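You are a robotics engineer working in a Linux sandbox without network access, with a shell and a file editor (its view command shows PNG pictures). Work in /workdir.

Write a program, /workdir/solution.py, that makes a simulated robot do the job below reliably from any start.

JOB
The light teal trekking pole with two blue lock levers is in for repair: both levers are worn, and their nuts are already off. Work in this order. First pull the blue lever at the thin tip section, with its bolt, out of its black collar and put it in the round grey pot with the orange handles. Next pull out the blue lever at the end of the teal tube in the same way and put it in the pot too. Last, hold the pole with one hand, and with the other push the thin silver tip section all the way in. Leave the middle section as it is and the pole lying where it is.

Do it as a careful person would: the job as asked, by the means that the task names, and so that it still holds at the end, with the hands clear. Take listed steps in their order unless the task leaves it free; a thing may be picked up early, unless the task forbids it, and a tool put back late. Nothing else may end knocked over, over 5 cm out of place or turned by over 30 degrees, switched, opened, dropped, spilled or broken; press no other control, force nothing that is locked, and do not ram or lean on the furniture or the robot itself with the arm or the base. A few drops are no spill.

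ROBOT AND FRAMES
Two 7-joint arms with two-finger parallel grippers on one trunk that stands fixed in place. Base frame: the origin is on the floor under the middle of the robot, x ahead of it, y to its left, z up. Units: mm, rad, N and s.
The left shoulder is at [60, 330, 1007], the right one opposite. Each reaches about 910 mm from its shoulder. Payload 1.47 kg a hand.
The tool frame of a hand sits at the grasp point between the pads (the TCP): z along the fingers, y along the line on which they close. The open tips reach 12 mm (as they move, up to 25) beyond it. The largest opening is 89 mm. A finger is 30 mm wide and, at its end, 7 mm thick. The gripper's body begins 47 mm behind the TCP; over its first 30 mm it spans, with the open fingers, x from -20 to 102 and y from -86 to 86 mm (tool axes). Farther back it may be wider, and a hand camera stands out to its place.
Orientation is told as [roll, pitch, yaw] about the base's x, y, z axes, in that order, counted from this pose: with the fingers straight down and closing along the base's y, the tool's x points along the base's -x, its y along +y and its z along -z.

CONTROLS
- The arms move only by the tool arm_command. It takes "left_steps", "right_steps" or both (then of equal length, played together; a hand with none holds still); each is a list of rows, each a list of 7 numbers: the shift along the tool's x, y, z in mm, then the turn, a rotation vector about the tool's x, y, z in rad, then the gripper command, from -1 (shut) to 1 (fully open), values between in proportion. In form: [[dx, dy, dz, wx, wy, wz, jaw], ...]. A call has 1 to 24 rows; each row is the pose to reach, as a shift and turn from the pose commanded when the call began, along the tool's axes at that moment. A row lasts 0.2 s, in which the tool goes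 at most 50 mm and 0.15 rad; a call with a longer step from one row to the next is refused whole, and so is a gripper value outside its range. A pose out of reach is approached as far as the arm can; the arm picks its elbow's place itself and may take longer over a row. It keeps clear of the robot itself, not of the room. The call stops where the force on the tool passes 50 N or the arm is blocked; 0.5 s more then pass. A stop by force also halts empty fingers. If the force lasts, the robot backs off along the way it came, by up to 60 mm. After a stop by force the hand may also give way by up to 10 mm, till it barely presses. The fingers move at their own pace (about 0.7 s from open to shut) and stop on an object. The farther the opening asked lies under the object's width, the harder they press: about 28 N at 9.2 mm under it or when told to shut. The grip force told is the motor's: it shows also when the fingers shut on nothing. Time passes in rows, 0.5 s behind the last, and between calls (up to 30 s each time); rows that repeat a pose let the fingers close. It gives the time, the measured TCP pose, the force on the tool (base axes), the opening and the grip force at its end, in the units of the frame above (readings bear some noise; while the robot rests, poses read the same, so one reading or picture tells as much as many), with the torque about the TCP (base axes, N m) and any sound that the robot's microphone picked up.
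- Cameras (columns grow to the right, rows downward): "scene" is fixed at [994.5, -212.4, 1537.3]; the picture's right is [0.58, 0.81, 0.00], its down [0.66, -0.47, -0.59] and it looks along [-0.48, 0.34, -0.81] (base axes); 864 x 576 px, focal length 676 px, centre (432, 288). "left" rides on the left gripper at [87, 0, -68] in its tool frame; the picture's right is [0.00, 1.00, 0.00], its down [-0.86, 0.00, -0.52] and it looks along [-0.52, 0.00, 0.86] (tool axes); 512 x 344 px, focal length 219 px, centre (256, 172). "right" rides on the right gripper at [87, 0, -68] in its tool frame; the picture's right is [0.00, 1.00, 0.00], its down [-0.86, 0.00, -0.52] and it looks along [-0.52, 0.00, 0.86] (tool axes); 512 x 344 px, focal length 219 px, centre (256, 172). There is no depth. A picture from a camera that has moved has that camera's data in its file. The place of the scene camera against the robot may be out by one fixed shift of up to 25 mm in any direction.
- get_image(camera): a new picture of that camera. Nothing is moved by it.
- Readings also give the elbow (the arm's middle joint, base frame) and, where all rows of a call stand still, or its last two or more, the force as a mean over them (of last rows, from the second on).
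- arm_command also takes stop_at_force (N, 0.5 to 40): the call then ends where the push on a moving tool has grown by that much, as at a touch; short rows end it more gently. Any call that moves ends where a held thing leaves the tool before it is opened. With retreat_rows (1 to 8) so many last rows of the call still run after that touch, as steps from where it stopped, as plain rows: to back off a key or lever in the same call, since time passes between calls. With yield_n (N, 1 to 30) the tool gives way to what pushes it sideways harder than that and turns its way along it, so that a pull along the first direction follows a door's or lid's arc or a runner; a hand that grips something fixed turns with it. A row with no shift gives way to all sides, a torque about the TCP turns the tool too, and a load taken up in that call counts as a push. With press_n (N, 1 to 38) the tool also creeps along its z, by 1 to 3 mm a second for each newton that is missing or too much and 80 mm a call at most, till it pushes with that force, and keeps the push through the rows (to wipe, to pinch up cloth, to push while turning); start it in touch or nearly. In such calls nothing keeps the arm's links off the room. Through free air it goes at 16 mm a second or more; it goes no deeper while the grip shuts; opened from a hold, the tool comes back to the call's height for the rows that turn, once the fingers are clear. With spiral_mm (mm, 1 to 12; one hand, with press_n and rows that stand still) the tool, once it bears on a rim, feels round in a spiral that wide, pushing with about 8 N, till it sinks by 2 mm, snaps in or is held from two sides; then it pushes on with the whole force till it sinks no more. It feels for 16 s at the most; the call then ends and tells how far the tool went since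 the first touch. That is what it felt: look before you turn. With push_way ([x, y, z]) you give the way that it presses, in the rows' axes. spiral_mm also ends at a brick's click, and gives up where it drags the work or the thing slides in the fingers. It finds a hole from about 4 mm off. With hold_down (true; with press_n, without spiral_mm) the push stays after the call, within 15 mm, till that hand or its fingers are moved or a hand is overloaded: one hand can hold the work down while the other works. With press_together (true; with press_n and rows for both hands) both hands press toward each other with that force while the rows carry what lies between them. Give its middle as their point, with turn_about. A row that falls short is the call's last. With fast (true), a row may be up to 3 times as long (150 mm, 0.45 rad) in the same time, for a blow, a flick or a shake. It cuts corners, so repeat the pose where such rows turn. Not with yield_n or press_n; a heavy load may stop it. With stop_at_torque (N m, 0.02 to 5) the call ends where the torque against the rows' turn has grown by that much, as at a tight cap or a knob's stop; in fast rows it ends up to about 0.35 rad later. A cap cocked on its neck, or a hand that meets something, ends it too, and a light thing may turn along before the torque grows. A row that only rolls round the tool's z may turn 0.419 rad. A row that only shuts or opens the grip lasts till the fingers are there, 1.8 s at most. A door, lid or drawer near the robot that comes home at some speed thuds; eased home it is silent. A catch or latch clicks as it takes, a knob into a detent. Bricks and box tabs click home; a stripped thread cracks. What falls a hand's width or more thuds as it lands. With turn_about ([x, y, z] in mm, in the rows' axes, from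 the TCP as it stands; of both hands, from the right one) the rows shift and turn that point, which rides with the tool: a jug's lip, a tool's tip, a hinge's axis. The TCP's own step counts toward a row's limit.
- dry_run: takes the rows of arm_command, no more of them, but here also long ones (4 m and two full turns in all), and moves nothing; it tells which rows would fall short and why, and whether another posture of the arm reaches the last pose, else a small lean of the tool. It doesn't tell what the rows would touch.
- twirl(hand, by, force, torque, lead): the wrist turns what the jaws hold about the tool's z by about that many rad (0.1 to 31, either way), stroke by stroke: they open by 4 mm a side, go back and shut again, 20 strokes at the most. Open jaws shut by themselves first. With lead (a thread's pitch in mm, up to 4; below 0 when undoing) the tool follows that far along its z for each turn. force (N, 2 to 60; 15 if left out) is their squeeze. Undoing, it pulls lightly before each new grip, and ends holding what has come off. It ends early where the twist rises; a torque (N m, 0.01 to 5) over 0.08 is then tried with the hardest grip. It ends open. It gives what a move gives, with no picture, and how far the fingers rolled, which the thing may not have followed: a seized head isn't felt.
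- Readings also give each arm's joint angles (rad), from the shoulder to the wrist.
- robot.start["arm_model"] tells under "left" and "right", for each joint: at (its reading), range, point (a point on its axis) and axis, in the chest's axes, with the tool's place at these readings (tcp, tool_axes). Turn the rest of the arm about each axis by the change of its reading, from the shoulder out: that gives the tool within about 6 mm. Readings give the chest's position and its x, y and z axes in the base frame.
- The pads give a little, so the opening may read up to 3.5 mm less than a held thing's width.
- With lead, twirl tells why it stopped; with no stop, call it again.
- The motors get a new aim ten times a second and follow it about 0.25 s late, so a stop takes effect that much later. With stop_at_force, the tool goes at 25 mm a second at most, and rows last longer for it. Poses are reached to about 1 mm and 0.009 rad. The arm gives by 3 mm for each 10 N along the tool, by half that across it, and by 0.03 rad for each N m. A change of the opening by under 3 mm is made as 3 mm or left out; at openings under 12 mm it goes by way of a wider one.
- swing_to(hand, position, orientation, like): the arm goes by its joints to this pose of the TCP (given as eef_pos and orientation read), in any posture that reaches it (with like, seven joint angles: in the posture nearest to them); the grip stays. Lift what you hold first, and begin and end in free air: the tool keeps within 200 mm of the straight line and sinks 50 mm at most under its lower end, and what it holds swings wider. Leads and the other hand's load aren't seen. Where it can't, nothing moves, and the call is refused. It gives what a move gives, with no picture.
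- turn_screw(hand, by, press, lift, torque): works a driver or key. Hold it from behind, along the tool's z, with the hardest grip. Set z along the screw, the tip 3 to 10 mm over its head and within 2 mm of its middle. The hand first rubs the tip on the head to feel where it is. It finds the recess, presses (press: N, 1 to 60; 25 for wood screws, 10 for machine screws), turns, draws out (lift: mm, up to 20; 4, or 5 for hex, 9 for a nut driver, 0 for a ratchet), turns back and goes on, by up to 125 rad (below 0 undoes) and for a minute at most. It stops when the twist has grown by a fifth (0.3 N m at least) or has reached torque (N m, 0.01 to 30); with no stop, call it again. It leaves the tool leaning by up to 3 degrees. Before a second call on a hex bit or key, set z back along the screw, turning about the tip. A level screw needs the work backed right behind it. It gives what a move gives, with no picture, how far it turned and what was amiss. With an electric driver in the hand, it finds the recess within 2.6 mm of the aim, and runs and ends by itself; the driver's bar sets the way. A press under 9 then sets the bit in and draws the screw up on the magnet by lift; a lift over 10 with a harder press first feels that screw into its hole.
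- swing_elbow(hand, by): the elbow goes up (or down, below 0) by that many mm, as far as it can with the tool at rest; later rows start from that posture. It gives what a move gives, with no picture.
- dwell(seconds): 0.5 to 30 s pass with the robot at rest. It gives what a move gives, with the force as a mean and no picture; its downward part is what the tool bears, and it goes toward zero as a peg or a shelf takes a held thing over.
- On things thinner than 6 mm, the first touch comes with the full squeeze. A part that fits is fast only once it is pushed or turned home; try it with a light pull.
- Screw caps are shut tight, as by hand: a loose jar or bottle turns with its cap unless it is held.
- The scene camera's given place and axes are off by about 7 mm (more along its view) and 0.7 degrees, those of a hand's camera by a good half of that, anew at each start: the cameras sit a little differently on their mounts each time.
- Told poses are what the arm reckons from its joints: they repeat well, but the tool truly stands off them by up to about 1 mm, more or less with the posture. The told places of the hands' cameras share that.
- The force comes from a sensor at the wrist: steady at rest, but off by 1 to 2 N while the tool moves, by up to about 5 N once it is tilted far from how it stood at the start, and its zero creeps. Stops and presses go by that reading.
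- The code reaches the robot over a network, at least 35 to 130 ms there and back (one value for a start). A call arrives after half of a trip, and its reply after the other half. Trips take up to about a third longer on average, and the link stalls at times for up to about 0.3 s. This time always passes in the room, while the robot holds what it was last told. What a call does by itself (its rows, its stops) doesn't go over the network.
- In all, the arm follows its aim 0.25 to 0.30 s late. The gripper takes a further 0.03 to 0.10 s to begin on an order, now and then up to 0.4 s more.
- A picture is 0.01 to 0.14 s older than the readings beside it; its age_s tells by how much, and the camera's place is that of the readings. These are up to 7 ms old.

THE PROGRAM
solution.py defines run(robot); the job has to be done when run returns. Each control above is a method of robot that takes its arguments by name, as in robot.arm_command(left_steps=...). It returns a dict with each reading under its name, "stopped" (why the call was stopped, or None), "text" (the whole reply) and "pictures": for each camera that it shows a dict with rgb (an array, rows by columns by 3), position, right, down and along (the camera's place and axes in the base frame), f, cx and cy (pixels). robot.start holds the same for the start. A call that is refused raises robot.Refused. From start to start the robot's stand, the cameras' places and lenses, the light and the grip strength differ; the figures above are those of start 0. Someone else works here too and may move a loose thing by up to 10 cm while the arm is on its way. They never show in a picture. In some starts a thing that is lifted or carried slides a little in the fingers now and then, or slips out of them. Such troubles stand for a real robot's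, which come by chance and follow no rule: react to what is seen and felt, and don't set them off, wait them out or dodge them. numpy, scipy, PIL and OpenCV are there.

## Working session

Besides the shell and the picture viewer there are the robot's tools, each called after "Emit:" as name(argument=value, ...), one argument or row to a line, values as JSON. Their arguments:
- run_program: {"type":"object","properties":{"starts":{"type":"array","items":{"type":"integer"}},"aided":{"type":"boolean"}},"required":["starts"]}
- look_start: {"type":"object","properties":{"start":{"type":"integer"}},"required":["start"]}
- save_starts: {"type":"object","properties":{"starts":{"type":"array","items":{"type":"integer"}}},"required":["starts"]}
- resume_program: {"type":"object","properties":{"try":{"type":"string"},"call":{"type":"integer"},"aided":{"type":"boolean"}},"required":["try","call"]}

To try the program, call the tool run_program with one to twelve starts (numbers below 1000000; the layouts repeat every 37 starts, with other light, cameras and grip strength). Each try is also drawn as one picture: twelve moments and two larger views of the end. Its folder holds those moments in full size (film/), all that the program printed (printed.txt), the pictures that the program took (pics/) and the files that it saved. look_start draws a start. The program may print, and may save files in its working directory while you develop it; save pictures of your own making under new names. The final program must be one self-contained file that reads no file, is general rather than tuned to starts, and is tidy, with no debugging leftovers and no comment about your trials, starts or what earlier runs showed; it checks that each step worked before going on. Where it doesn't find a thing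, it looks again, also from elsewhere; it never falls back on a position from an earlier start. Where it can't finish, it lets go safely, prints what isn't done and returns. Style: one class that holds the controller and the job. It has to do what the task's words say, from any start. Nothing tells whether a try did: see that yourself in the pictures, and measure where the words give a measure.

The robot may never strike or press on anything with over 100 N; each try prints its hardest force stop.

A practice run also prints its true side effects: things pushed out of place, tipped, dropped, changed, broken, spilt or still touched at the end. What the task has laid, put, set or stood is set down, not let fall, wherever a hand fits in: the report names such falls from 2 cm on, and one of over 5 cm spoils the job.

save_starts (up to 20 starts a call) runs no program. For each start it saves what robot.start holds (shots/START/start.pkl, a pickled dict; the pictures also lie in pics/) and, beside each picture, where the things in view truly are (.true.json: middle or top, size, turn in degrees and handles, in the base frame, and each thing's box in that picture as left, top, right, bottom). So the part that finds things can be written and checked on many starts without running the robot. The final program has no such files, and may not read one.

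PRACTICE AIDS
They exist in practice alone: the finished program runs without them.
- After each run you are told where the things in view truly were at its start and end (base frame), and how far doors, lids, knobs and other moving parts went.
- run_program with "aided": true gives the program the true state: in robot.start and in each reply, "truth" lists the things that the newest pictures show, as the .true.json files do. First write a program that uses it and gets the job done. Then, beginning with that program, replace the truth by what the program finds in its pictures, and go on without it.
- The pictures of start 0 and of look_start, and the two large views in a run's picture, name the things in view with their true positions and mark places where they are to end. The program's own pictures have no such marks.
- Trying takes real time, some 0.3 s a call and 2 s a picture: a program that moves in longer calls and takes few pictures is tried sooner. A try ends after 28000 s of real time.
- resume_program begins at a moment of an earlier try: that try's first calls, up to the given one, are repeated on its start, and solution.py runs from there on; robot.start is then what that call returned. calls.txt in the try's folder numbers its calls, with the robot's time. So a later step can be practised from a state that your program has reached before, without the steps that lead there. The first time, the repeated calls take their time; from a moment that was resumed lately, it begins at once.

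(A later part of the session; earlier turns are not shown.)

Emit:
run_program(
  starts=[5013,5014,5015,5016,5017,5018,5019,5020,5021,5022],
)

```text
start 5013: the program ran to its end; ended at 182 s after 97 calls; force stops 0; side effects: none; picture: runs/024_start5013/film.png
truly, at the start (base frame, mm): pole twelve middle section middle [620.0, 65.0, 722.0], slid to 80.0 (shut 0.0, open 340.0); camping pot middle [475.0, -19.0, 730.0], turned -90.0 degrees; number twelve trekking pole middle [617.0, 247.0, 729.0], turned -90.0 degrees; pole twelve lower section middle [620.0, -110.0, 721.0], slid to 150.0 (shut 0.0, open 330.0); outer pot handle middle [428.0, 47.0, 732.0], turned to 0.0 degrees (shut 0.0, open 115.0); inner pot handle middle [418.0, 29.0, 732.0], turned to 0.0 degrees (shut 0.0, open 115.0); cam pad middle [472.0, 22.0, 714.0], turned -48.0 degrees; bare lock bolt middle [497.0, -12.0, 732.0], turned -90.0 degrees; pole twelve worn upper lever handle middle [599.0, 7.0, 742.0], turned to 110.0 degrees (shut 0.0, open 110.0); lock collar middle [509.0, -6.0, 725.0], turned -90.0 degrees; spare thumb nut middle [448.0, -1.0, 714.0], turned -68.0 degrees; white spare lever handle middle [461.0, -58.0, 722.0], turned to 110.0 degrees (shut 0.0, open 110.0); white spare lever middle [465.0, -45.0, 722.0], turned -79.0 degrees; pole twelve upper thumb nut middle [435.0, -15.0, 714.0], turned -90.0 degrees; pole twelve worn lower lever handle middle [599.0, -114.0, 741.0], turned to 110.0 degrees (shut 0.0, open 110.0); pole twelve lower thumb nut middle [445.0, -40.0, 714.0], turned -90.0 degrees
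truly, at the end (base frame, mm): pole twelve middle section middle [619.0, 65.0, 722.0], slid to 79.6 (shut 0.0, open 340.0); camping pot middle [475.0, -19.0, 730.0], turned -90.0 degrees; number twelve trekking pole middle [617.0, 248.0, 729.0], turned -90.0 degrees; worn upper lock lever middle [490.0, -41.0, 716.0], turned -121.0 degrees; pole twelve lower section middle [620.0, 41.0, 722.0], slid to 0.0 (shut 0.0, open 330.0); wrist strap middle [621.0, 465.0, 724.0]; white spare lever handle middle [461.0, -58.0, 722.0], turned to 110.0 degrees (shut 0.0, open 110.0); outer pot handle middle [428.0, 47.0, 732.0], turned to 0.0 degrees (shut 0.0, open 115.0); white spare lever middle [465.0, -45.0, 722.0], turned -79.0 degrees; pole twelve worn lower lever handle middle [515.0, -54.0, 717.0], turned to 110.0 degrees (shut 0.0, open 110.0); pole twelve worn upper lever handle middle [501.0, -48.0, 719.0], turned to 110.0 degrees (shut 0.0, open 110.0); spares drawer middle [512.0, -325.0, 593.0], slid to 0.0 (shut 0.0, open 300.0); inner pot handle middle [418.0, 29.0, 732.0], turned to 0.0 degrees (shut 0.0, open 115.0); pole twelve lower thumb nut middle [445.0, -40.0, 714.0], turned -90.0 degrees; wrist strap middle [737.0, -205.0, 715.0]; bare lock bolt middle [496.0, -11.0, 732.0], turned -90.0 degrees
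truly, parts that move: pole twelve middle section slides from 0 (shut) to 340 (open) mm: 80 at the start, 79.5 to 80 on the way, 79.6 at the end; pole twelve lower section slides from 0 (shut) to 330 (open) mm: 150 at the start, -0 to 150 on the way, 0 at the end; outer pot handle turns from 0 (shut) to 115 (open) degrees: 0 at the start, 0 to 0 on the way, 0 at the end; inner pot handle turns from 0 (shut) to 115 (open) degrees: 0 at the start, 0 to 0 on the way, 0 at the end; pole twelve worn upper lever handle turns from 0 (shut) to 110 (open) degrees: 110 at the start, 109.9 to 110 on the way, 110 at the end; white spare lever handle turns from 0 (shut) to 110 (open) degrees: 110 at the start, 110 to 110 on the way, 110 at the end; pole twelve worn lower lever handle turns from 0 (shut) to 110 (open) degrees: 110 at the start, 110 to 110 on the way, 110 at the end; spares drawer slides from 0 (shut) to 300 (open) mm: 0 at the start, 0 to 0 on the way, 0 at the end
Done: both levers are in the pot and the tip section is in.

start 5014: the program ran to its end; ended at 189 s after 101 calls; force stops 0; side effects: none; picture: runs/024_start5014/film.png
truly, at the start (base frame, mm): pole twelve middle section middle [670.0, 65.0, 722.0], slid to 80.0 (shut 0.0, open 340.0); camping pot middle [525.0, -19.0, 730.0], turned -90.0 degrees; number twelve trekking pole middle [667.0, 247.0, 729.0], turned -90.0 degrees; pole twelve lower section middle [670.0, -110.0, 721.0], slid to 150.0 (shut 0.0, open 330.0); outer pot handle middle [478.0, 47.0, 732.0], turned to 0.0 degrees (shut 0.0, open 115.0); inner pot handle middle [468.0, 29.0, 732.0], turned to 0.0 degrees (shut 0.0, open 115.0); white spare lever handle middle [511.0, -58.0, 722.0], turned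 to 110.0 degrees (shut 0.0, open 110.0); pole twelve lower thumb nut middle [495.0, -40.0, 714.0], turned -90.0 degrees; bare lock bolt middle [547.0, -12.0, 732.0], turned -90.0 degrees; pole twelve upper thumb nut middle [485.0, -15.0, 714.0], turned -90.0 degrees; cam pad middle [522.0, 22.0, 714.0], turned -48.0 degrees; spare thumb nut middle [498.0, -1.0, 714.0], turned -68.0 degrees; lock collar middle [559.0, -6.0, 725.0], turned -90.0 degrees; pole twelve worn lower lever handle middle [649.0, -114.0, 741.0], turned to 110.0 degrees (shut 0.0, open 110.0); pole twelve worn upper lever handle middle [649.0, 7.0, 742.0], turned to 110.0 degrees (shut 0.0, open 110.0)
truly, at the end (base frame, mm): pole twelve middle section middle [669.0, 65.0, 722.0], slid to 80.0 (shut 0.0, open 340.0); worn lower lock lever middle [554.0, -34.0, 718.0], turned -105.0 degrees; camping pot middle [525.0, -19.0, 730.0], turned -90.0 degrees; number twelve trekking pole middle [666.0, 248.0, 729.0], turned -90.0 degrees; worn upper lock lever middle [536.0, -50.0, 717.0], turned -77.0 degrees; pole twelve lower section middle [670.0, 40.0, 722.0], slid to 0.0 (shut 0.0, open 330.0); wrist strap middle [669.0, 465.0, 724.0]; outer pot handle middle [478.0, 47.0, 732.0], turned to 0.0 degrees (shut 0.0, open 115.0); white spare lever handle middle [511.0, -58.0, 722.0], turned to 110.0 degrees (shut 0.0, open 110.0); white spare lever middle [515.0, -45.0, 722.0], turned -79.0 degrees; inner pot handle middle [468.0, 29.0, 732.0], turned to 0.0 degrees (shut 0.0, open 115.0); pole twelve lower thumb nut middle [495.0, -40.0, 714.0], turned -90.0 degrees; pole twelve worn upper lever handle middle [549.0, -47.0, 719.0], turned to 110.0 degrees (shut 0.0, open 110.0); spares drawer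 middle [562.0, -325.0, 593.0], slid to 0.0 (shut 0.0, open 300.0); pole twelve worn lower lever handle middle [567.0, -37.0, 717.0], turned to 110.0 degrees (shut 0.0, open 110.0); bare lock bolt middle [547.0, -12.0, 732.0], turned -90.0 degrees
truly, parts that move: pole twelve middle section slides from 0 (shut) to 340 (open) mm: 80 at the start, 79.9 to 80.1 on the way, 80 at the end; pole twelve lower section slides from 0 (shut) to 330 (open) mm: 150 at the start, -0 to 150 on the way, 0 at the end; outer pot handle turns from 0 (shut) to 115 (open) degrees: 0 at the start, 0 to 0 on the way, 0 at the end; inner pot handle turns from 0 (shut) to 115 (open) degrees: 0 at the start, 0 to 0 on the way, 0 at the end; white spare lever handle turns from 0 (shut) to 110 (open) degrees: 110 at the start, 110 to 110 on the way, 110 at the end; pole twelve worn lower lever handle turns from 0 (shut) to 110 (open) degrees: 110 at the start, 109.9 to 110 on the way, 110 at the end; pole twelve worn upper lever handle turns from 0 (shut) to 110 (open) degrees: 110 at the start, 109.8 to 110 on the way, 110 at the end; tool drawer slides from 0 (shut) to 300 (open) mm: 0 at the start, 0 to 0 on the way, 0 at the end
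Done: both levers are in the pot and the tip section is in.

start 5015: the program ran to its end; ended at 183 s after 99 calls; force stops 0; side effects: none; picture: runs/024_start5015/film.png
truly, at the start (base frame, mm): pole twelve middle section middle [670.0, 115.0, 722.0], slid to 80.0 (shut 0.0, open 340.0); camping pot middle [525.0, 31.0, 730.0], turned -90.0 degrees; number twelve trekking pole middle [667.0, 297.0, 729.0], turned -90.0 degrees; pole twelve lower section middle [670.0, -60.0, 721.0], slid to 150.0 (shut 0.0, open 330.0); pole twelve worn lower lever handle middle [649.0, -64.0, 741.0], turned to 110.0 degrees (shut 0.0, open 110.0); white spare lever handle middle [511.0, -8.0, 722.0], turned to 110.0 degrees (shut 0.0, open 110.0); bare lock bolt middle [547.0, 38.0, 732.0], turned -90.0 degrees; outer pot handle middle [478.0, 97.0, 732.0], turned to 0.0 degrees (shut 0.0, open 115.0); inner pot handle middle [468.0, 79.0, 732.0], turned to 0.0 degrees (shut 0.0, open 115.0); pole twelve lower thumb nut middle [495.0, 10.0, 714.0], turned -90.0 degrees; lock collar middle [559.0, 44.0, 725.0], turned -90.0 degrees; pole twelve worn upper lever handle middle [649.0, 57.0, 742.0], turned to 110.0 degrees (shut 0.0, open 110.0); wrist strap middle [787.0, -155.0, 715.0]; pole twelve upper thumb nut middle [485.0, 35.0, 714.0], turned -90.0 degrees; spare thumb nut middle [498.0, 49.0, 714.0], turned -68.0 degrees; cam pad middle [522.0, 72.0, 714.0], turned -48.0 degrees
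truly, at the end (base frame, mm): pole twelve middle section middle [668.0, 115.0, 722.0], slid to 80.0 (shut 0.0, open 340.0); camping pot middle [525.0, 31.0, 730.0], turned -90.0 degrees; number twelve trekking pole middle [666.0, 298.0, 729.0], turned -90.0 degrees; worn upper lock lever middle [539.0, 15.0, 716.0], turned -118.0 degrees; pole twelve lower section middle [669.0, 90.0, 722.0], slid to 0.0 (shut 0.0, open 330.0); outer pot handle middle [478.0, 97.0, 732.0], turned to 0.0 degrees (shut 0.0, open 115.0); inner pot handle middle [468.0, 79.0, 732.0], turned to 0.0 degrees (shut 0.0, open 115.0); cam pad middle [522.0, 72.0, 714.0], turned -48.0 degrees; wrist strap middle [671.0, 515.0, 724.0]; spare thumb nut middle [498.0, 49.0, 714.0], turned -68.0 degrees; bare lock bolt middle [546.0, 38.0, 732.0], turned -90.0 degrees; lock collar middle [558.0, 44.0, 725.0], turned -90.0 degrees; pole twelve upper thumb nut middle [485.0, 35.0, 714.0], turned -90.0 degrees; spares drawer middle [562.0, -275.0, 593.0], slid to 0.0 (shut 0.0, open 300.0); tool drawer middle [562.0, 262.0, 593.0], slid to 0.0 (shut 0.0, open 300.0); white spare lever handle middle [511.0, -8.0, 722.0], turned to 110.0 degrees (shut 0.0, open 110.0)
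truly, parts that move: pole twelve middle section slides from 0 (shut) to 340 (open) mm: 80 at the start, 80 to 80 on the way, 80 at the end; pole twelve lower section slides from 0 (shut) to 330 (open) mm: 150 at the start, -0 to 150 on the way, 0 at the end; pole twelve worn lower lever handle turns from 0 (shut) to 110 (open) degrees: 110 at the start, 109.9 to 110 on the way, 109.9 at the end; white spare lever handle turns from 0 (shut) to 110 (open) degrees: 110 at the start, 110 to 110 on the way, 110 at the end; outer pot handle turns from 0 (shut) to 115 (open) degrees: 0 at the start, 0 to 0 on the way, 0 at the end; inner pot handle turns from 0 (shut) to 115 (open) degrees: 0 at the start, 0 to 0 on the way, 0 at the end; pole twelve worn upper lever handle turns from 0 (shut) to 110 (open) degrees: 110 at the start, 110 to 110 on the way, 110 at the end; spares drawer slides from 0 (shut) to 300 (open) mm: 0 at the start, 0 to 0 on the way, 0 at the end
Done: both levers are in the pot and the tip section is in.

start 5016: the program ran to its end; ended at 196 s after 101 calls; force stops 0; side effects: none; picture: runs/024_start5016/film.png
truly, at the start (base frame, mm): pole twelve middle section middle [670.0, 15.0, 722.0], slid to 80.0 (shut 0.0, open 340.0); camping pot middle [525.0, -68.0, 730.0], turned -90.0 degrees; number twelve trekking pole middle [667.0, 198.0, 729.0], turned -90.0 degrees; pole twelve lower section middle [670.0, -160.0, 721.0], slid to 150.0 (shut 0.0, open 330.0); pole twelve worn lower lever handle middle [649.0, -163.0, 741.0], turned to 110.0 degrees (shut 0.0, open 110.0); white spare lever handle middle [511.0, -108.0, 722.0], turned to 110.0 degrees (shut 0.0, open 110.0); outer pot handle middle [478.0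, -3.0, 732.0], turned to 0.0 degrees (shut 0.0, open 115.0); inner pot handle middle [468.0, -21.0, 732.0], turned to 0.0 degrees (shut 0.0, open 115.0); pole twelve lower thumb nut middle [495.0, -90.0, 714.0], turned -90.0 degrees; bare lock bolt middle [547.0, -62.0, 732.0], turned -90.0 degrees; wrist strap middle [787.0, -254.0, 715.0]; lock collar middle [559.0, -56.0, 725.0], turned -90.0 degrees; pole twelve upper thumb nut middle [485.0, -65.0, 714.0], turned -90.0 degrees; spares drawer middle [562.0, -375.0, 593.0], slid to 0.0 (shut 0.0, open 300.0); wrist strap middle [824.0, -345.0, 716.0]; spare thumb nut middle [498.0, -51.0, 714.0], turned -68.0 degrees
truly, at the end (base frame, mm): pole twelve middle section middle [666.0, 16.0, 722.0], slid to 79.9 (shut 0.0, open 340.0); worn lower lock lever middle [555.0, -110.0, 718.0], turned -65.0 degrees; camping pot middle [525.0, -68.0, 730.0], turned -90.0 degrees; number twelve trekking pole middle [664.0, 198.0, 729.0], turned -90.0 degrees; worn upper lock lever middle [542.0, -90.0, 716.0], turned -119.0 degrees; pole twelve lower section middle [666.0, -9.0, 722.0], slid to 0.0 (shut 0.0, open 330.0); wrist strap middle [668.0, 416.0, 724.0]; white spare lever handle middle [511.0, -108.0, 722.0], turned to 110.0 degrees (shut 0.0, open 110.0); white spare lever middle [515.0, -95.0, 722.0], turned -79.0 degrees; pole twelve lower thumb nut middle [495.0, -90.0, 714.0], turned -90.0 degrees; pole twelve worn upper lever handle middle [553.0, -97.0, 720.0], turned to 110.0 degrees (shut 0.0, open 110.0); pole twelve worn lower lever handle middle [567.0, -104.0, 717.0], turned to 110.0 degrees (shut 0.0, open 110.0); bare lock bolt middle [547.0, -60.0, 732.0], turned -91.0 degrees; pole twelve upper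 thumb nut middle [485.0, -65.0, 714.0], turned -90.0 degrees; spare thumb nut middle [498.0, -51.0, 714.0], turned -68.0 degrees; lock collar middle [559.0, -53.0, 725.0], turned -91.0 degrees
truly, parts that move: pole twelve middle section slides from 0 (shut) to 340 (open) mm: 80 at the start, 79.8 to 80 on the way, 79.9 at the end; pole twelve lower section slides from 0 (shut) to 330 (open) mm: 150 at the start, -0 to 150 on the way, 0 at the end; pole twelve worn lower lever handle turns from 0 (shut) to 110 (open) degrees: 110 at the start, 110 to 110 on the way, 110 at the end; white spare lever handle turns from 0 (shut) to 110 (open) degrees: 110 at the start, 110 to 110 on the way, 110 at the end; outer pot handle turns from 0 (shut) to 115 (open) degrees: 0 at the start, 0 to 0 on the way, 0 at the end; inner pot handle turns from 0 (shut) to 115 (open) degrees: 0 at the start, 0 to 0 on the way, 0 at the end; spares drawer slides from 0 (shut) to 300 (open) mm: 0 at the start, 0 to 0 on the way, 0 at the end; pole twelve worn upper lever handle turns from 0 (shut) to 110 (open) degrees: 110 at the start, 110 to 110 on the way, 110 at the end
Done: both levers are in the pot and the tip section is in.

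start 5017: the program ran to its end; ended at 181 s after 97 calls; force stops 0; side effects: none; picture: runs/024_start5017/film.png
truly, at the start (base frame, mm): pole twelve middle section middle [720.0, 65.0, 722.0], slid to 80.0 (shut 0.0, open 340.0); camping pot middle [575.0, -19.0, 730.0], turned -90.0 degrees; number twelve trekking pole middle [717.0, 247.0, 729.0], turned -90.0 degrees; pole twelve lower section middle [720.0, -110.0, 721.0], slid to 150.0 (shut 0.0, open 330.0); outer pot handle middle [528.0, 47.0, 732.0], turned to 0.0 degrees (shut 0.0, open 115.0); inner pot handle middle [518.0, 29.0, 732.0], turned to 0.0 degrees (shut 0.0, open 115.0); white spare lever handle middle [561.0, -58.0, 722.0], turned to 110.0 degrees (shut 0.0, open 110.0); cam pad middle [572.0, 22.0, 714.0], turned -48.0 degrees; spare thumb nut middle [548.0, -1.0, 714.0], turned -68.0 degrees; pole twelve upper thumb nut middle [535.0, -15.0, 714.0], turned -90.0 degrees; pole twelve lower thumb nut middle [545.0, -40.0, 714.0], turned -90.0 degrees; bare lock bolt middle [597.0, -12.0, 732.0], turned -90.0 degrees; lock collar middle [609.0, -6.0, 725.0], turned -90.0 degrees; pole twelve worn lower lever handle middle [699.0, -114.0, 741.0], turned to 110.0 degrees (shut 0.0, open 110.0); pole twelve worn upper lever handle middle [699.0, 7.0, 742.0], turned to 110.0 degrees (shut 0.0, open 110.0)
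truly, at the end (base frame, mm): pole twelve middle section middle [721.0, 65.0, 722.0], slid to 80.3 (shut 0.0, open 340.0); camping pot middle [575.0, -19.0, 730.0], turned -90.0 degrees; number twelve trekking pole middle [720.0, 248.0, 729.0], turned -91.0 degrees; worn upper lock lever middle [597.0, -36.0, 718.0], turned -104.0 degrees; pole twelve lower section middle [721.0, 40.0, 722.0], slid to 0.0 (shut 0.0, open 330.0); outer pot handle middle [528.0, 47.0, 732.0], turned to 0.0 degrees (shut 0.0, open 115.0); white spare lever handle middle [561.0, -58.0, 722.0], turned to 110.0 degrees (shut 0.0, open 110.0); wrist strap middle [725.0, 465.0, 724.0]; inner pot handle middle [518.0, 29.0, 732.0], turned to 0.0 degrees (shut 0.0, open 115.0); white spare lever middle [565.0, -45.0, 722.0], turned -79.0 degrees; pole twelve lower thumb nut middle [545.0, -40.0, 714.0], turned -90.0 degrees; spares drawer middle [612.0, -325.0, 593.0], slid to 0.0 (shut 0.0, open 300.0); pole twelve worn lower lever handle middle [616.0, -49.0, 721.0], turned to 109.9 degrees (shut 0.0, open 110.0); pole twelve worn upper lever handle middle [609.0, -38.0, 723.0], turned to 110.0 degrees (shut 0.0, open 110.0); pole twelve upper thumb nut middle [535.0, -15.0, 714.0], turned -90.0 degrees; cam pad middle [572.0, 22.0, 714.0], turned -48.0 degrees
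truly, parts that move: pole twelve middle section slides from 0 (shut) to 340 (open) mm: 80 at the start, 80 to 80.3 on the way, 80.3 at the end; pole twelve lower section slides from 0 (shut) to 330 (open) mm: 150 at the start, -0 to 150 on the way, 0 at the end; outer pot handle turns from 0 (shut) to 115 (open) degrees: 0 at the start, 0 to 0 on the way, 0 at the end; inner pot handle turns from 0 (shut) to 115 (open) degrees: 0 at the start, 0 to 0 on the way, 0 at the end; white spare lever handle turns from 0 (shut) to 110 (open) degrees: 110 at the start, 110 to 110 on the way, 110 at the end; pole twelve worn lower lever handle turns from 0 (shut) to 110 (open) degrees: 110 at the start, 109.9 to 110 on the way, 109.9 at the end; pole twelve worn upper lever handle turns from 0 (shut) to 110 (open) degrees: 110 at the start, 109.9 to 110 on the way, 110 at the end; tool drawer slides from 0 (shut) to 300 (open) mm: 0 at the start, 0 to 0 on the way, 0 at the end
Done: both levers are in the pot and the tip section is in.

start 5018: the program ran to its end; ended at 178 s after 96 calls; force stops 0; side effects: none; picture: runs/024_start5018/film.png
truly, at the start (base frame, mm): pole twelve middle section middle [620.0, 65.0, 722.0], slid to 80.0 (shut 0.0, open 340.0); camping pot middle [475.0, -19.0, 730.0], turned -90.0 degrees; number twelve trekking pole middle [617.0, 247.0, 729.0], turned -90.0 degrees; pole twelve lower section middle [620.0, -110.0, 721.0], slid to 150.0 (shut 0.0, open 330.0); pole twelve worn lower lever handle middle [599.0, -114.0, 741.0], turned to 110.0 degrees (shut 0.0, open 110.0); white spare lever handle middle [461.0, -58.0, 722.0], turned to 110.0 degrees (shut 0.0, open 110.0); white spare lever middle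 [465.0, -45.0, 722.0], turned -79.0 degrees; outer pot handle middle [428.0, 47.0, 732.0], turned to 0.0 degrees (shut 0.0, open 115.0); inner pot handle middle [418.0, 29.0, 732.0], turned to 0.0 degrees (shut 0.0, open 115.0); pole twelve lower thumb nut middle [445.0, -40.0, 714.0], turned -90.0 degrees; bare lock bolt middle [497.0, -12.0, 732.0], turned -90.0 degrees; lock collar middle [509.0, -6.0, 725.0], turned -90.0 degrees; pole twelve upper thumb nut middle [435.0, -15.0, 714.0], turned -90.0 degrees; cam pad middle [472.0, 22.0, 714.0], turned -48.0 degrees; spare thumb nut middle [448.0, -1.0, 714.0], turned -68.0 degrees; wrist strap middle [737.0, -205.0, 715.0]
truly, at the end (base frame, mm): pole twelve middle section middle [618.0, 65.0, 722.0], slid to 79.9 (shut 0.0, open 340.0); worn lower lock lever middle [506.0, -32.0, 718.0], turned -99.0 degrees; camping pot middle [475.0, -19.0, 730.0], turned -90.0 degrees; number twelve trekking pole middle [616.0, 248.0, 729.0], turned -90.0 degrees; worn upper lock lever middle [495.0, -46.0, 716.0], turned -80.0 degrees; pole twelve lower section middle [619.0, 40.0, 722.0], slid to 0.0 (shut 0.0, open 330.0); wrist strap middle [620.0, 465.0, 724.0]; white spare lever handle middle [461.0, -58.0, 722.0], turned to 110.0 degrees (shut 0.0, open 110.0); outer pot handle middle [428.0, 47.0, 732.0], turned to 0.0 degrees (shut 0.0, open 115.0); white spare lever middle [465.0, -45.0, 722.0], turned -79.0 degrees; spares drawer middle [512.0, -325.0, 593.0], slid to 0.0 (shut 0.0, open 300.0); pole twelve worn upper lever handle middle [507.0, -44.0, 720.0], turned to 110.0 degrees (shut 0.0, open 110.0); inner pot handle middle [418.0, 29.0, 732.0], turned to 0.0 degrees (shut 0.0, open 115.0); pole twelve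 lower thumb nut middle [445.0, -40.0, 714.0], turned -90.0 degrees; pole twelve worn lower lever handle middle [519.0, -35.0, 717.0], turned to 110.0 degrees (shut 0.0, open 110.0); wrist strap middle [737.0, -205.0, 715.0]
truly, parts that move: pole twelve middle section slides from 0 (shut) to 340 (open) mm: 80 at the start, 79.7 to 80 on the way, 79.9 at the end; pole twelve lower section slides from 0 (shut) to 330 (open) mm: 150 at the start, -0 to 150 on the way, 0 at the end; pole twelve worn lower lever handle turns from 0 (shut) to 110 (open) degrees: 110 at the start, 110 to 110 on the way, 110 at the end; white spare lever handle turns from 0 (shut) to 110 (open) degrees: 110 at the start, 110 to 110 on the way, 110 at the end; outer pot handle turns from 0 (shut) to 115 (open) degrees: 0 at the start, 0 to 0 on the way, 0 at the end; inner pot handle turns from 0 (shut) to 115 (open) degrees: 0 at the start, 0 to 0 on the way, 0 at the end; pole twelve worn upper lever handle turns from 0 (shut) to 110 (open) degrees: 110 at the start, 110 to 110 on the way, 110 at the end; spares drawer slides from 0 (shut) to 300 (open) mm: 0 at the start, 0 to 0 on the way, 0 at the end
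Done: both levers are in the pot and the tip section is in.

start 5019: the program ran to its end; ended at 179 s after 97 calls; force stops 0; side effects: none; picture: runs/024_start5019/film.png
truly, at the start (base frame, mm): pole twelve middle section middle [670.0, 65.0, 722.0], slid to 80.0 (shut 0.0, open 340.0); camping pot middle [525.0, -19.0, 730.0], turned -90.0 degrees; number twelve trekking pole middle [667.0, 247.0, 729.0], turned -90.0 degrees; pole twelve lower section middle [670.0, -110.0, 721.0], slid to 150.0 (shut 0.0, open 330.0); white spare lever handle middle [511.0, -58.0, 722.0], turned to 110.0 degrees (shut 0.0, open 110.0); white spare lever middle [515.0, -45.0, 722.0], turned -79.0 degrees; pole twelve lower thumb nut middle [495.0, -40.0, 714.0], turned -90.0 degrees; bare lock bolt middle [547.0, -12.0, 732.0], turned -90.0 degrees; pole twelve upper thumb nut middle [485.0, -15.0, 714.0], turned -90.0 degrees; inner pot handle middle [468.0, 29.0, 732.0], turned to 0.0 degrees (shut 0.0, open 115.0); outer pot handle middle [478.0, 47.0, 732.0], turned to 0.0 degrees (shut 0.0, open 115.0); spare thumb nut middle [498.0, -1.0, 714.0], turned -68.0 degrees; lock collar middle [559.0, -6.0, 725.0], turned -90.0 degrees; pole twelve worn lower lever handle middle [649.0, -114.0, 741.0], turned to 110.0 degrees (shut 0.0, open 110.0); cam pad middle [522.0, 22.0, 714.0], turned -48.0 degrees; pole twelve worn upper lever handle middle [649.0, 7.0, 742.0], turned to 110.0 degrees (shut 0.0, open 110.0)
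truly, at the end (base frame, mm): pole twelve middle section middle [667.0, 65.0, 722.0], slid to 80.4 (shut 0.0, open 340.0); camping pot middle [525.0, -19.0, 730.0], turned -90.0 degrees; number twelve trekking pole middle [665.0, 248.0, 729.0], turned -90.0 degrees; worn upper lock lever middle [536.0, -49.0, 717.0], turned -72.0 degrees; pole twelve lower section middle [667.0, 40.0, 722.0], slid to 0.0 (shut 0.0, open 330.0); wrist strap middle [669.0, 465.0, 724.0]; outer pot handle middle [478.0, 47.0, 732.0], turned to 0.0 degrees (shut 0.0, open 115.0); white spare lever handle middle [511.0, -58.0, 722.0], turned to 110.0 degrees (shut 0.0, open 110.0); white spare lever middle [515.0, -45.0, 722.0], turned -79.0 degrees; inner pot handle middle [468.0, 29.0, 732.0], turned to 0.0 degrees (shut 0.0, open 115.0); pole twelve lower thumb nut middle [495.0, -40.0, 714.0], turned -90.0 degrees; spares drawer middle [562.0, -325.0, 593.0], slid to 0.0 (shut 0.0, open 300.0); pole twelve worn upper lever handle middle [548.0, -45.0, 719.0], turned to 110.0 degrees (shut 0.0, open 110.0); pole twelve worn lower lever handle middle [568.0, -38.0, 717.0], turned to 110.0 degrees (shut 0.0, open 110.0); bare lock bolt middle [546.0, -12.0, 732.0], turned -90.0 degrees; cam pad middle [522.0, 22.0, 714.0], turned -48.0 degrees
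truly, parts that move: pole twelve middle section slides from 0 (shut) to 340 (open) mm: 80 at the start, 80 to 80.4 on the way, 80.4 at the end; pole twelve lower section slides from 0 (shut) to 330 (open) mm: 150 at the start, -0 to 150 on the way, 0 at the end; white spare lever handle turns from 0 (shut) to 110 (open) degrees: 110 at the start, 110 to 110 on the way, 110 at the end; inner pot handle turns from 0 (shut) to 115 (open) degrees: 0 at the start, 0 to 0 on the way, 0 at the end; outer pot handle turns from 0 (shut) to 115 (open) degrees: 0 at the start, 0 to 0 on the way, 0 at the end; pole twelve worn lower lever handle turns from 0 (shut) to 110 (open) degrees: 110 at the start, 109.9 to 110 on the way, 110 at the end; pole twelve worn upper lever handle turns from 0 (shut) to 110 (open) degrees: 110 at the start, 109.9 to 110 on the way, 110 at the end; spares drawer slides from 0 (shut) to 300 (open) mm: 0 at the start, 0 to 0 on the way, 0 at the end
Done: both levers are in the pot and the tip section is in.

start 5020: the program ran to its end; ended at 187 s after 99 calls; force stops 0; side effects: none; picture: runs/024_start5020/film.png
truly, at the start (base frame, mm): pole twelve middle section middle [670.0, 15.0, 722.0], slid to 80.0 (shut 0.0, open 340.0); camping pot middle [525.0, -69.0, 730.0], turned -90.0 degrees; number twelve trekking pole middle [667.0, 197.0, 729.0], turned -90.0 degrees; pole twelve lower section middle [670.0, -160.0, 721.0], slid to 150.0 (shut 0.0, open 330.0); white spare lever handle middle [511.0, -108.0, 722.0], turned to 110.0 degrees (shut 0.0, open 110.0); outer pot handle middle [478.0, -3.0, 732.0], turned to 0.0 degrees (shut 0.0, open 115.0); pole twelve worn lower lever handle middle [649.0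, -164.0, 741.0], turned to 110.0 degrees (shut 0.0, open 110.0); pole twelve lower thumb nut middle [495.0, -90.0, 714.0], turned -90.0 degrees; inner pot handle middle [468.0, -21.0, 732.0], turned to 0.0 degrees (shut 0.0, open 115.0); bare lock bolt middle [547.0, -62.0, 732.0], turned -90.0 degrees; pole twelve upper thumb nut middle [485.0, -65.0, 714.0], turned -90.0 degrees; lock collar middle [559.0, -56.0, 725.0], turned -90.0 degrees; spare thumb nut middle [498.0, -51.0, 714.0], turned -68.0 degrees; cam pad middle [522.0, -28.0, 714.0], turned -48.0 degrees; pole twelve worn upper lever handle middle [649.0, -43.0, 742.0], turned to 110.0 degrees (shut 0.0, open 110.0); wrist strap middle [787.0, -255.0, 715.0]
truly, at the end (base frame, mm): pole twelve middle section middle [666.0, 14.0, 722.0], slid to 80.9 (shut 0.0, open 340.0); worn lower lock lever middle [552.0, -100.0, 716.0], turned -71.0 degrees; camping pot middle [525.0, -69.0, 730.0], turned -90.0 degrees; number twelve trekking pole middle [663.0, 198.0, 729.0], turned -90.0 degrees; worn upper lock lever middle [538.0, -96.0, 718.0], turned -90.0 degrees; pole twelve lower section middle [667.0, -11.0, 722.0], slid to 0.0 (shut 0.0, open 330.0); wrist strap middle [666.0, 415.0, 724.0]; white spare lever handle middle [511.0, -108.0, 722.0], turned to 110.0 degrees (shut 0.0, open 110.0); white spare lever middle [515.0, -95.0, 722.0], turned -79.0 degrees; pole twelve lower thumb nut middle [495.0, -90.0, 714.0], turned -90.0 degrees; pole twelve worn upper lever handle middle [550.0, -94.0, 724.0], turned to 110.0 degrees (shut 0.0, open 110.0); pole twelve worn lower lever handle middle [564.0, -96.0, 721.0], turned to 109.9 degrees (shut 0.0, open 110.0); bare lock bolt middle [546.0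, -62.0, 732.0], turned -90.0 degrees; pole twelve upper thumb nut middle [485.0, -65.0, 714.0], turned -90.0 degrees; spare thumb nut middle [498.0, -51.0, 714.0], turned -68.0 degrees; lock collar middle [559.0, -56.0, 725.0], turned -90.0 degrees
truly, parts that move: pole twelve middle section slides from 0 (shut) to 340 (open) mm: 80 at the start, 80 to 80.9 on the way, 80.9 at the end; pole twelve lower section slides from 0 (shut) to 330 (open) mm: 150 at the start, -0 to 150 on the way, 0 at the end; white spare lever handle turns from 0 (shut) to 110 (open) degrees: 110 at the start, 110 to 110 on the way, 110 at the end; outer pot handle turns from 0 (shut) to 115 (open) degrees: 0 at the start, 0 to 0 on the way, 0 at the end; pole twelve worn lower lever handle turns from 0 (shut) to 110 (open) degrees: 110 at the start, 109.9 to 110 on the way, 109.9 at the end; inner pot handle turns from 0 (shut) to 115 (open) degrees: 0 at the start, 0 to 0 on the way, 0 at the end; pole twelve worn upper lever handle turns from 0 (shut) to 110 (open) degrees: 110 at the start, 110 to 110 on the way, 110 at the end; spares drawer slides from 0 (shut) to 300 (open) mm: 0 at the start, 0 to 0 on the way, 0 at the end
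Done: both levers are in the pot and the tip section is in.

start 5021: the program ran to its end; ended at 194 s after 102 calls; force stops 0; side effects: none; picture: runs/024_start5021/film.png
truly, at the start (base frame, mm): pole twelve middle section middle [720.0, 65.0, 722.0], slid to 80.0 (shut 0.0, open 340.0); camping pot middle [575.0, -19.0, 730.0], turned -90.0 degrees; number twelve trekking pole middle [717.0, 247.0, 729.0], turned -90.0 degrees; pole twelve lower section middle [720.0, -110.0, 721.0], slid to 150.0 (shut 0.0, open 330.0); pole twelve worn lower lever handle middle [699.0, -114.0, 741.0], turned to 110.0 degrees (shut 0.0, open 110.0); white spare lever handle middle [561.0, -58.0, 722.0], turned to 110.0 degrees (shut 0.0, open 110.0); pole twelve lower thumb nut middle [545.0, -40.0, 714.0], turned -90.0 degrees; bare lock bolt middle [597.0, -12.0, 732.0], turned -90.0 degrees; lock collar middle [609.0, -6.0, 725.0], turned -90.0 degrees; pole twelve upper thumb nut middle [535.0, -15.0, 714.0], turned -90.0 degrees; spare thumb nut middle [548.0, -1.0, 714.0], turned -68.0 degrees; outer pot handle middle [528.0, 47.0, 732.0], turned to 0.0 degrees (shut 0.0, open 115.0); inner pot handle middle [518.0, 29.0, 732.0], turned to 0.0 degrees (shut 0.0, open 115.0); pole twelve worn upper lever handle middle [699.0, 7.0, 742.0], turned to 110.0 degrees (shut 0.0, open 110.0); cam pad middle [572.0, 22.0, 714.0], turned -48.0 degrees; wrist strap middle [837.0, -205.0, 715.0]
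truly, at the end (base frame, mm): pole twelve middle section middle [719.0, 63.0, 722.0], slid to 82.2 (shut 0.0, open 340.0); worn lower lock lever middle [603.0, -44.0, 718.0], turned -76.0 degrees; camping pot middle [575.0, -19.0, 730.0], turned -90.0 degrees; number twelve trekking pole middle [717.0, 248.0, 729.0], turned -90.0 degrees; worn upper lock lever middle [590.0, -58.0, 717.0], turned -90.0 degrees; pole twelve lower section middle [720.0, 38.0, 722.0], slid to 0.0 (shut 0.0, open 330.0); outer pot handle middle [528.0, 47.0, 732.0], turned to 0.0 degrees (shut 0.0, open 115.0); white spare lever handle middle [561.0, -58.0, 722.0], turned to 110.0 degrees (shut 0.0, open 110.0); wrist strap middle [721.0, 465.0, 724.0]; inner pot handle middle [518.0, 29.0, 732.0], turned to 0.0 degrees (shut 0.0, open 115.0); white spare lever middle [565.0, -45.0, 722.0], turned -79.0 degrees; pole twelve lower thumb nut middle [545.0, -40.0, 714.0], turned -90.0 degrees; pole twelve worn upper lever handle middle [603.0, -59.0, 718.0], turned to 110.0 degrees (shut 0.0, open 110.0); spares drawer middle [612.0, -325.0, 593.0], slid to 0.0 (shut 0.0, open 300.0); pole twelve upper thumb nut middle [535.0, -15.0, 714.0], turned -90.0 degrees; pole twelve worn lower lever handle middle [616.0, -41.0, 717.0], turned to 110.0 degrees (shut 0.0, open 110.0)
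truly, parts that move: pole twelve middle section slides from 0 (shut) to 340 (open) mm: 80 at the start, 80 to 82.2 on the way, 82.2 at the end; pole twelve lower section slides from 0 (shut) to 330 (open) mm: 150 at the start, -0 to 150 on the way, 0 at the end; pole twelve worn lower lever handle turns from 0 (shut) to 110 (open) degrees: 110 at the start, 109.9 to 110 on the way, 110 at the end; white spare lever handle turns from 0 (shut) to 110 (open) degrees: 110 at the start, 110 to 110 on the way, 110 at the end; outer pot handle turns from 0 (shut) to 115 (open) degrees: 0 at the start, 0 to 0 on the way, 0 at the end; inner pot handle turns from 0 (shut) to 115 (open) degrees: 0 at the start, 0 to 0 on the way, 0 at the end; pole twelve worn upper lever handle turns from 0 (shut) to 110 (open) degrees: 110 at the start, 109.9 to 110 on the way, 110 at the end; tool drawer slides from 0 (shut) to 300 (open) mm: 0 at the start, 0 to 0 on the way, 0 at the end
Done: both levers are in the pot and the tip section is in.

start 5022: the program ran to its end; ended at 183 s after 100 calls; force stops 0; side effects: none; picture: runs/024_start5022/film.png
truly, at the start (base frame, mm): pole twelve middle section middle [620.0, 65.0, 722.0], slid to 80.0 (shut 0.0, open 340.0); camping pot middle [475.0, -18.0, 730.0], turned -90.0 degrees; number twelve trekking pole middle [617.0, 248.0, 729.0], turned -90.0 degrees; pole twelve lower section middle [620.0, -110.0, 721.0], slid to 150.0 (shut 0.0, open 330.0); white spare lever handle middle [461.0, -58.0, 722.0], turned to 110.0 degrees (shut 0.0, open 110.0); white spare lever middle [465.0, -45.0, 722.0], turned -79.0 degrees; bare lock bolt middle [497.0, -12.0, 732.0], turned -90.0 degrees; pole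 twelve lower thumb nut middle [445.0, -40.0, 714.0], turned -90.0 degrees; pole twelve worn lower lever handle middle [599.0, -113.0, 741.0], turned to 110.0 degrees (shut 0.0, open 110.0); pole twelve upper thumb nut middle [435.0, -15.0, 714.0], turned -90.0 degrees; outer pot handle middle [428.0, 47.0, 732.0], turned to 0.0 degrees (shut 0.0, open 115.0); lock collar middle [509.0, -6.0, 725.0], turned -90.0 degrees; spare thumb nut middle [448.0, -1.0, 714.0], turned -68.0 degrees; inner pot handle middle [418.0, 29.0, 732.0], turned to 0.0 degrees (shut 0.0, open 115.0); cam pad middle [472.0, 22.0, 714.0], turned -48.0 degrees; pole twelve worn upper lever handle middle [599.0, 8.0, 742.0], turned to 110.0 degrees (shut 0.0, open 110.0)
truly, at the end (base frame, mm): pole twelve middle section middle [619.0, 65.0, 722.0], slid to 80.3 (shut 0.0, open 340.0); camping pot middle [475.0, -18.0, 730.0], turned -90.0 degrees; number twelve trekking pole middle [618.0, 248.0, 729.0], turned -91.0 degrees; worn upper lock lever middle [496.0, -43.0, 718.0], turned -83.0 degrees; pole twelve lower section middle [620.0, 40.0, 722.0], slid to 0.0 (shut 0.0, open 330.0); wrist strap middle [624.0, 465.0, 724.0]; white spare lever handle middle [461.0, -58.0, 722.0], turned to 110.0 degrees (shut 0.0, open 110.0); outer pot handle middle [428.0, 47.0, 732.0], turned to 0.0 degrees (shut 0.0, open 115.0); white spare lever middle [465.0, -45.0, 722.0], turned -79.0 degrees; pole twelve worn upper lever handle middle [507.0, -44.0, 725.0], turned to 110.0 degrees (shut 0.0, open 110.0); spares drawer middle [512.0, -325.0, 593.0], slid to 0.0 (shut 0.0, open 300.0); inner pot handle middle [418.0, 29.0, 732.0], turned to 0.0 degrees (shut 0.0, open 115.0); pole twelve lower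 thumb nut middle [445.0, -40.0, 714.0], turned -90.0 degrees; pole twelve worn lower lever handle middle [519.0, -39.0, 721.0], turned to 110.0 degrees (shut 0.0, open 110.0); wrist strap middle [737.0, -204.0, 715.0]; bare lock bolt middle [497.0, -10.0, 732.0], turned -91.0 degrees
truly, parts that move: pole twelve middle section slides from 0 (shut) to 340 (open) mm: 80 at the start, 80 to 80.4 on the way, 80.3 at the end; pole twelve lower section slides from 0 (shut) to 330 (open) mm: 150 at the start, -0 to 150 on the way, 0 at the end; white spare lever handle turns from 0 (shut) to 110 (open) degrees: 110 at the start, 110 to 110 on the way, 110 at the end; pole twelve worn lower lever handle turns from 0 (shut) to 110 (open) degrees: 110 at the start, 109.9 to 110 on the way, 110 at the end; outer pot handle turns from 0 (shut) to 115 (open) degrees: 0 at the start, 0 to 0 on the way, 0 at the end; inner pot handle turns from 0 (shut) to 115 (open) degrees: 0 at the start, 0 to 0 on the way, 0 at the end; pole twelve worn upper lever handle turns from 0 (shut) to 110 (open) degrees: 110 at the start, 110 to 110 on the way, 110 at the end; spares drawer slides from 0 (shut) to 300 (open) mm: 0 at the start, 0 to 0 on the way, 0 at the end
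Done: both levers are in the pot and the tip section is in.
```

```bash
cd /workdir && ls -la solution.py dev/main.py && python3 -m py_compile solution.py && wc -l solution.py && cat dev/mk.sh && diff -q solution.py dev/main.py; grep -nE "open\(|truth|pickle|imwrite|\.save\(|np\.load|^class |^def |^import|^from" solution.py; grep -niE "trial|start [0-9]|debug|earlier run" solution.py; ls -t | head -20
```

```text
-rw-r--r-- 1 agent agent 48484 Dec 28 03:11 dev/main.py
-rw-r--r-- 1 agent agent 48484 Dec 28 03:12 solution.py
933 solution.py
#!/bin/bash
# mk.sh [hookfile]: solution.py = main + logging wrapper ; mk.sh final: plain
cd /workdir
if [ "$1" = final ]; then cp dev/main.py solution.py; else
python3 - "$1" <<'PY'
import sys
w=open('dev/wrap.py').read()
if sys.argv[1]: w=w.replace('#HOOKS#',open(sys.argv[1]).read())
open('solution.py','w').write(open('dev/main.py').read()+w)
PY
fi
python3 -m py_compile solution.py
7:from itertools import combinations, product
9:import cv2
10:import numpy as np
11:from scipy import ndimage
12:from scipy.spatial.transform import Rotation
47:class PoleRepair:
932:def run(robot):
__pycache__
runs
solution.py
dev
shots
pics
start0
```

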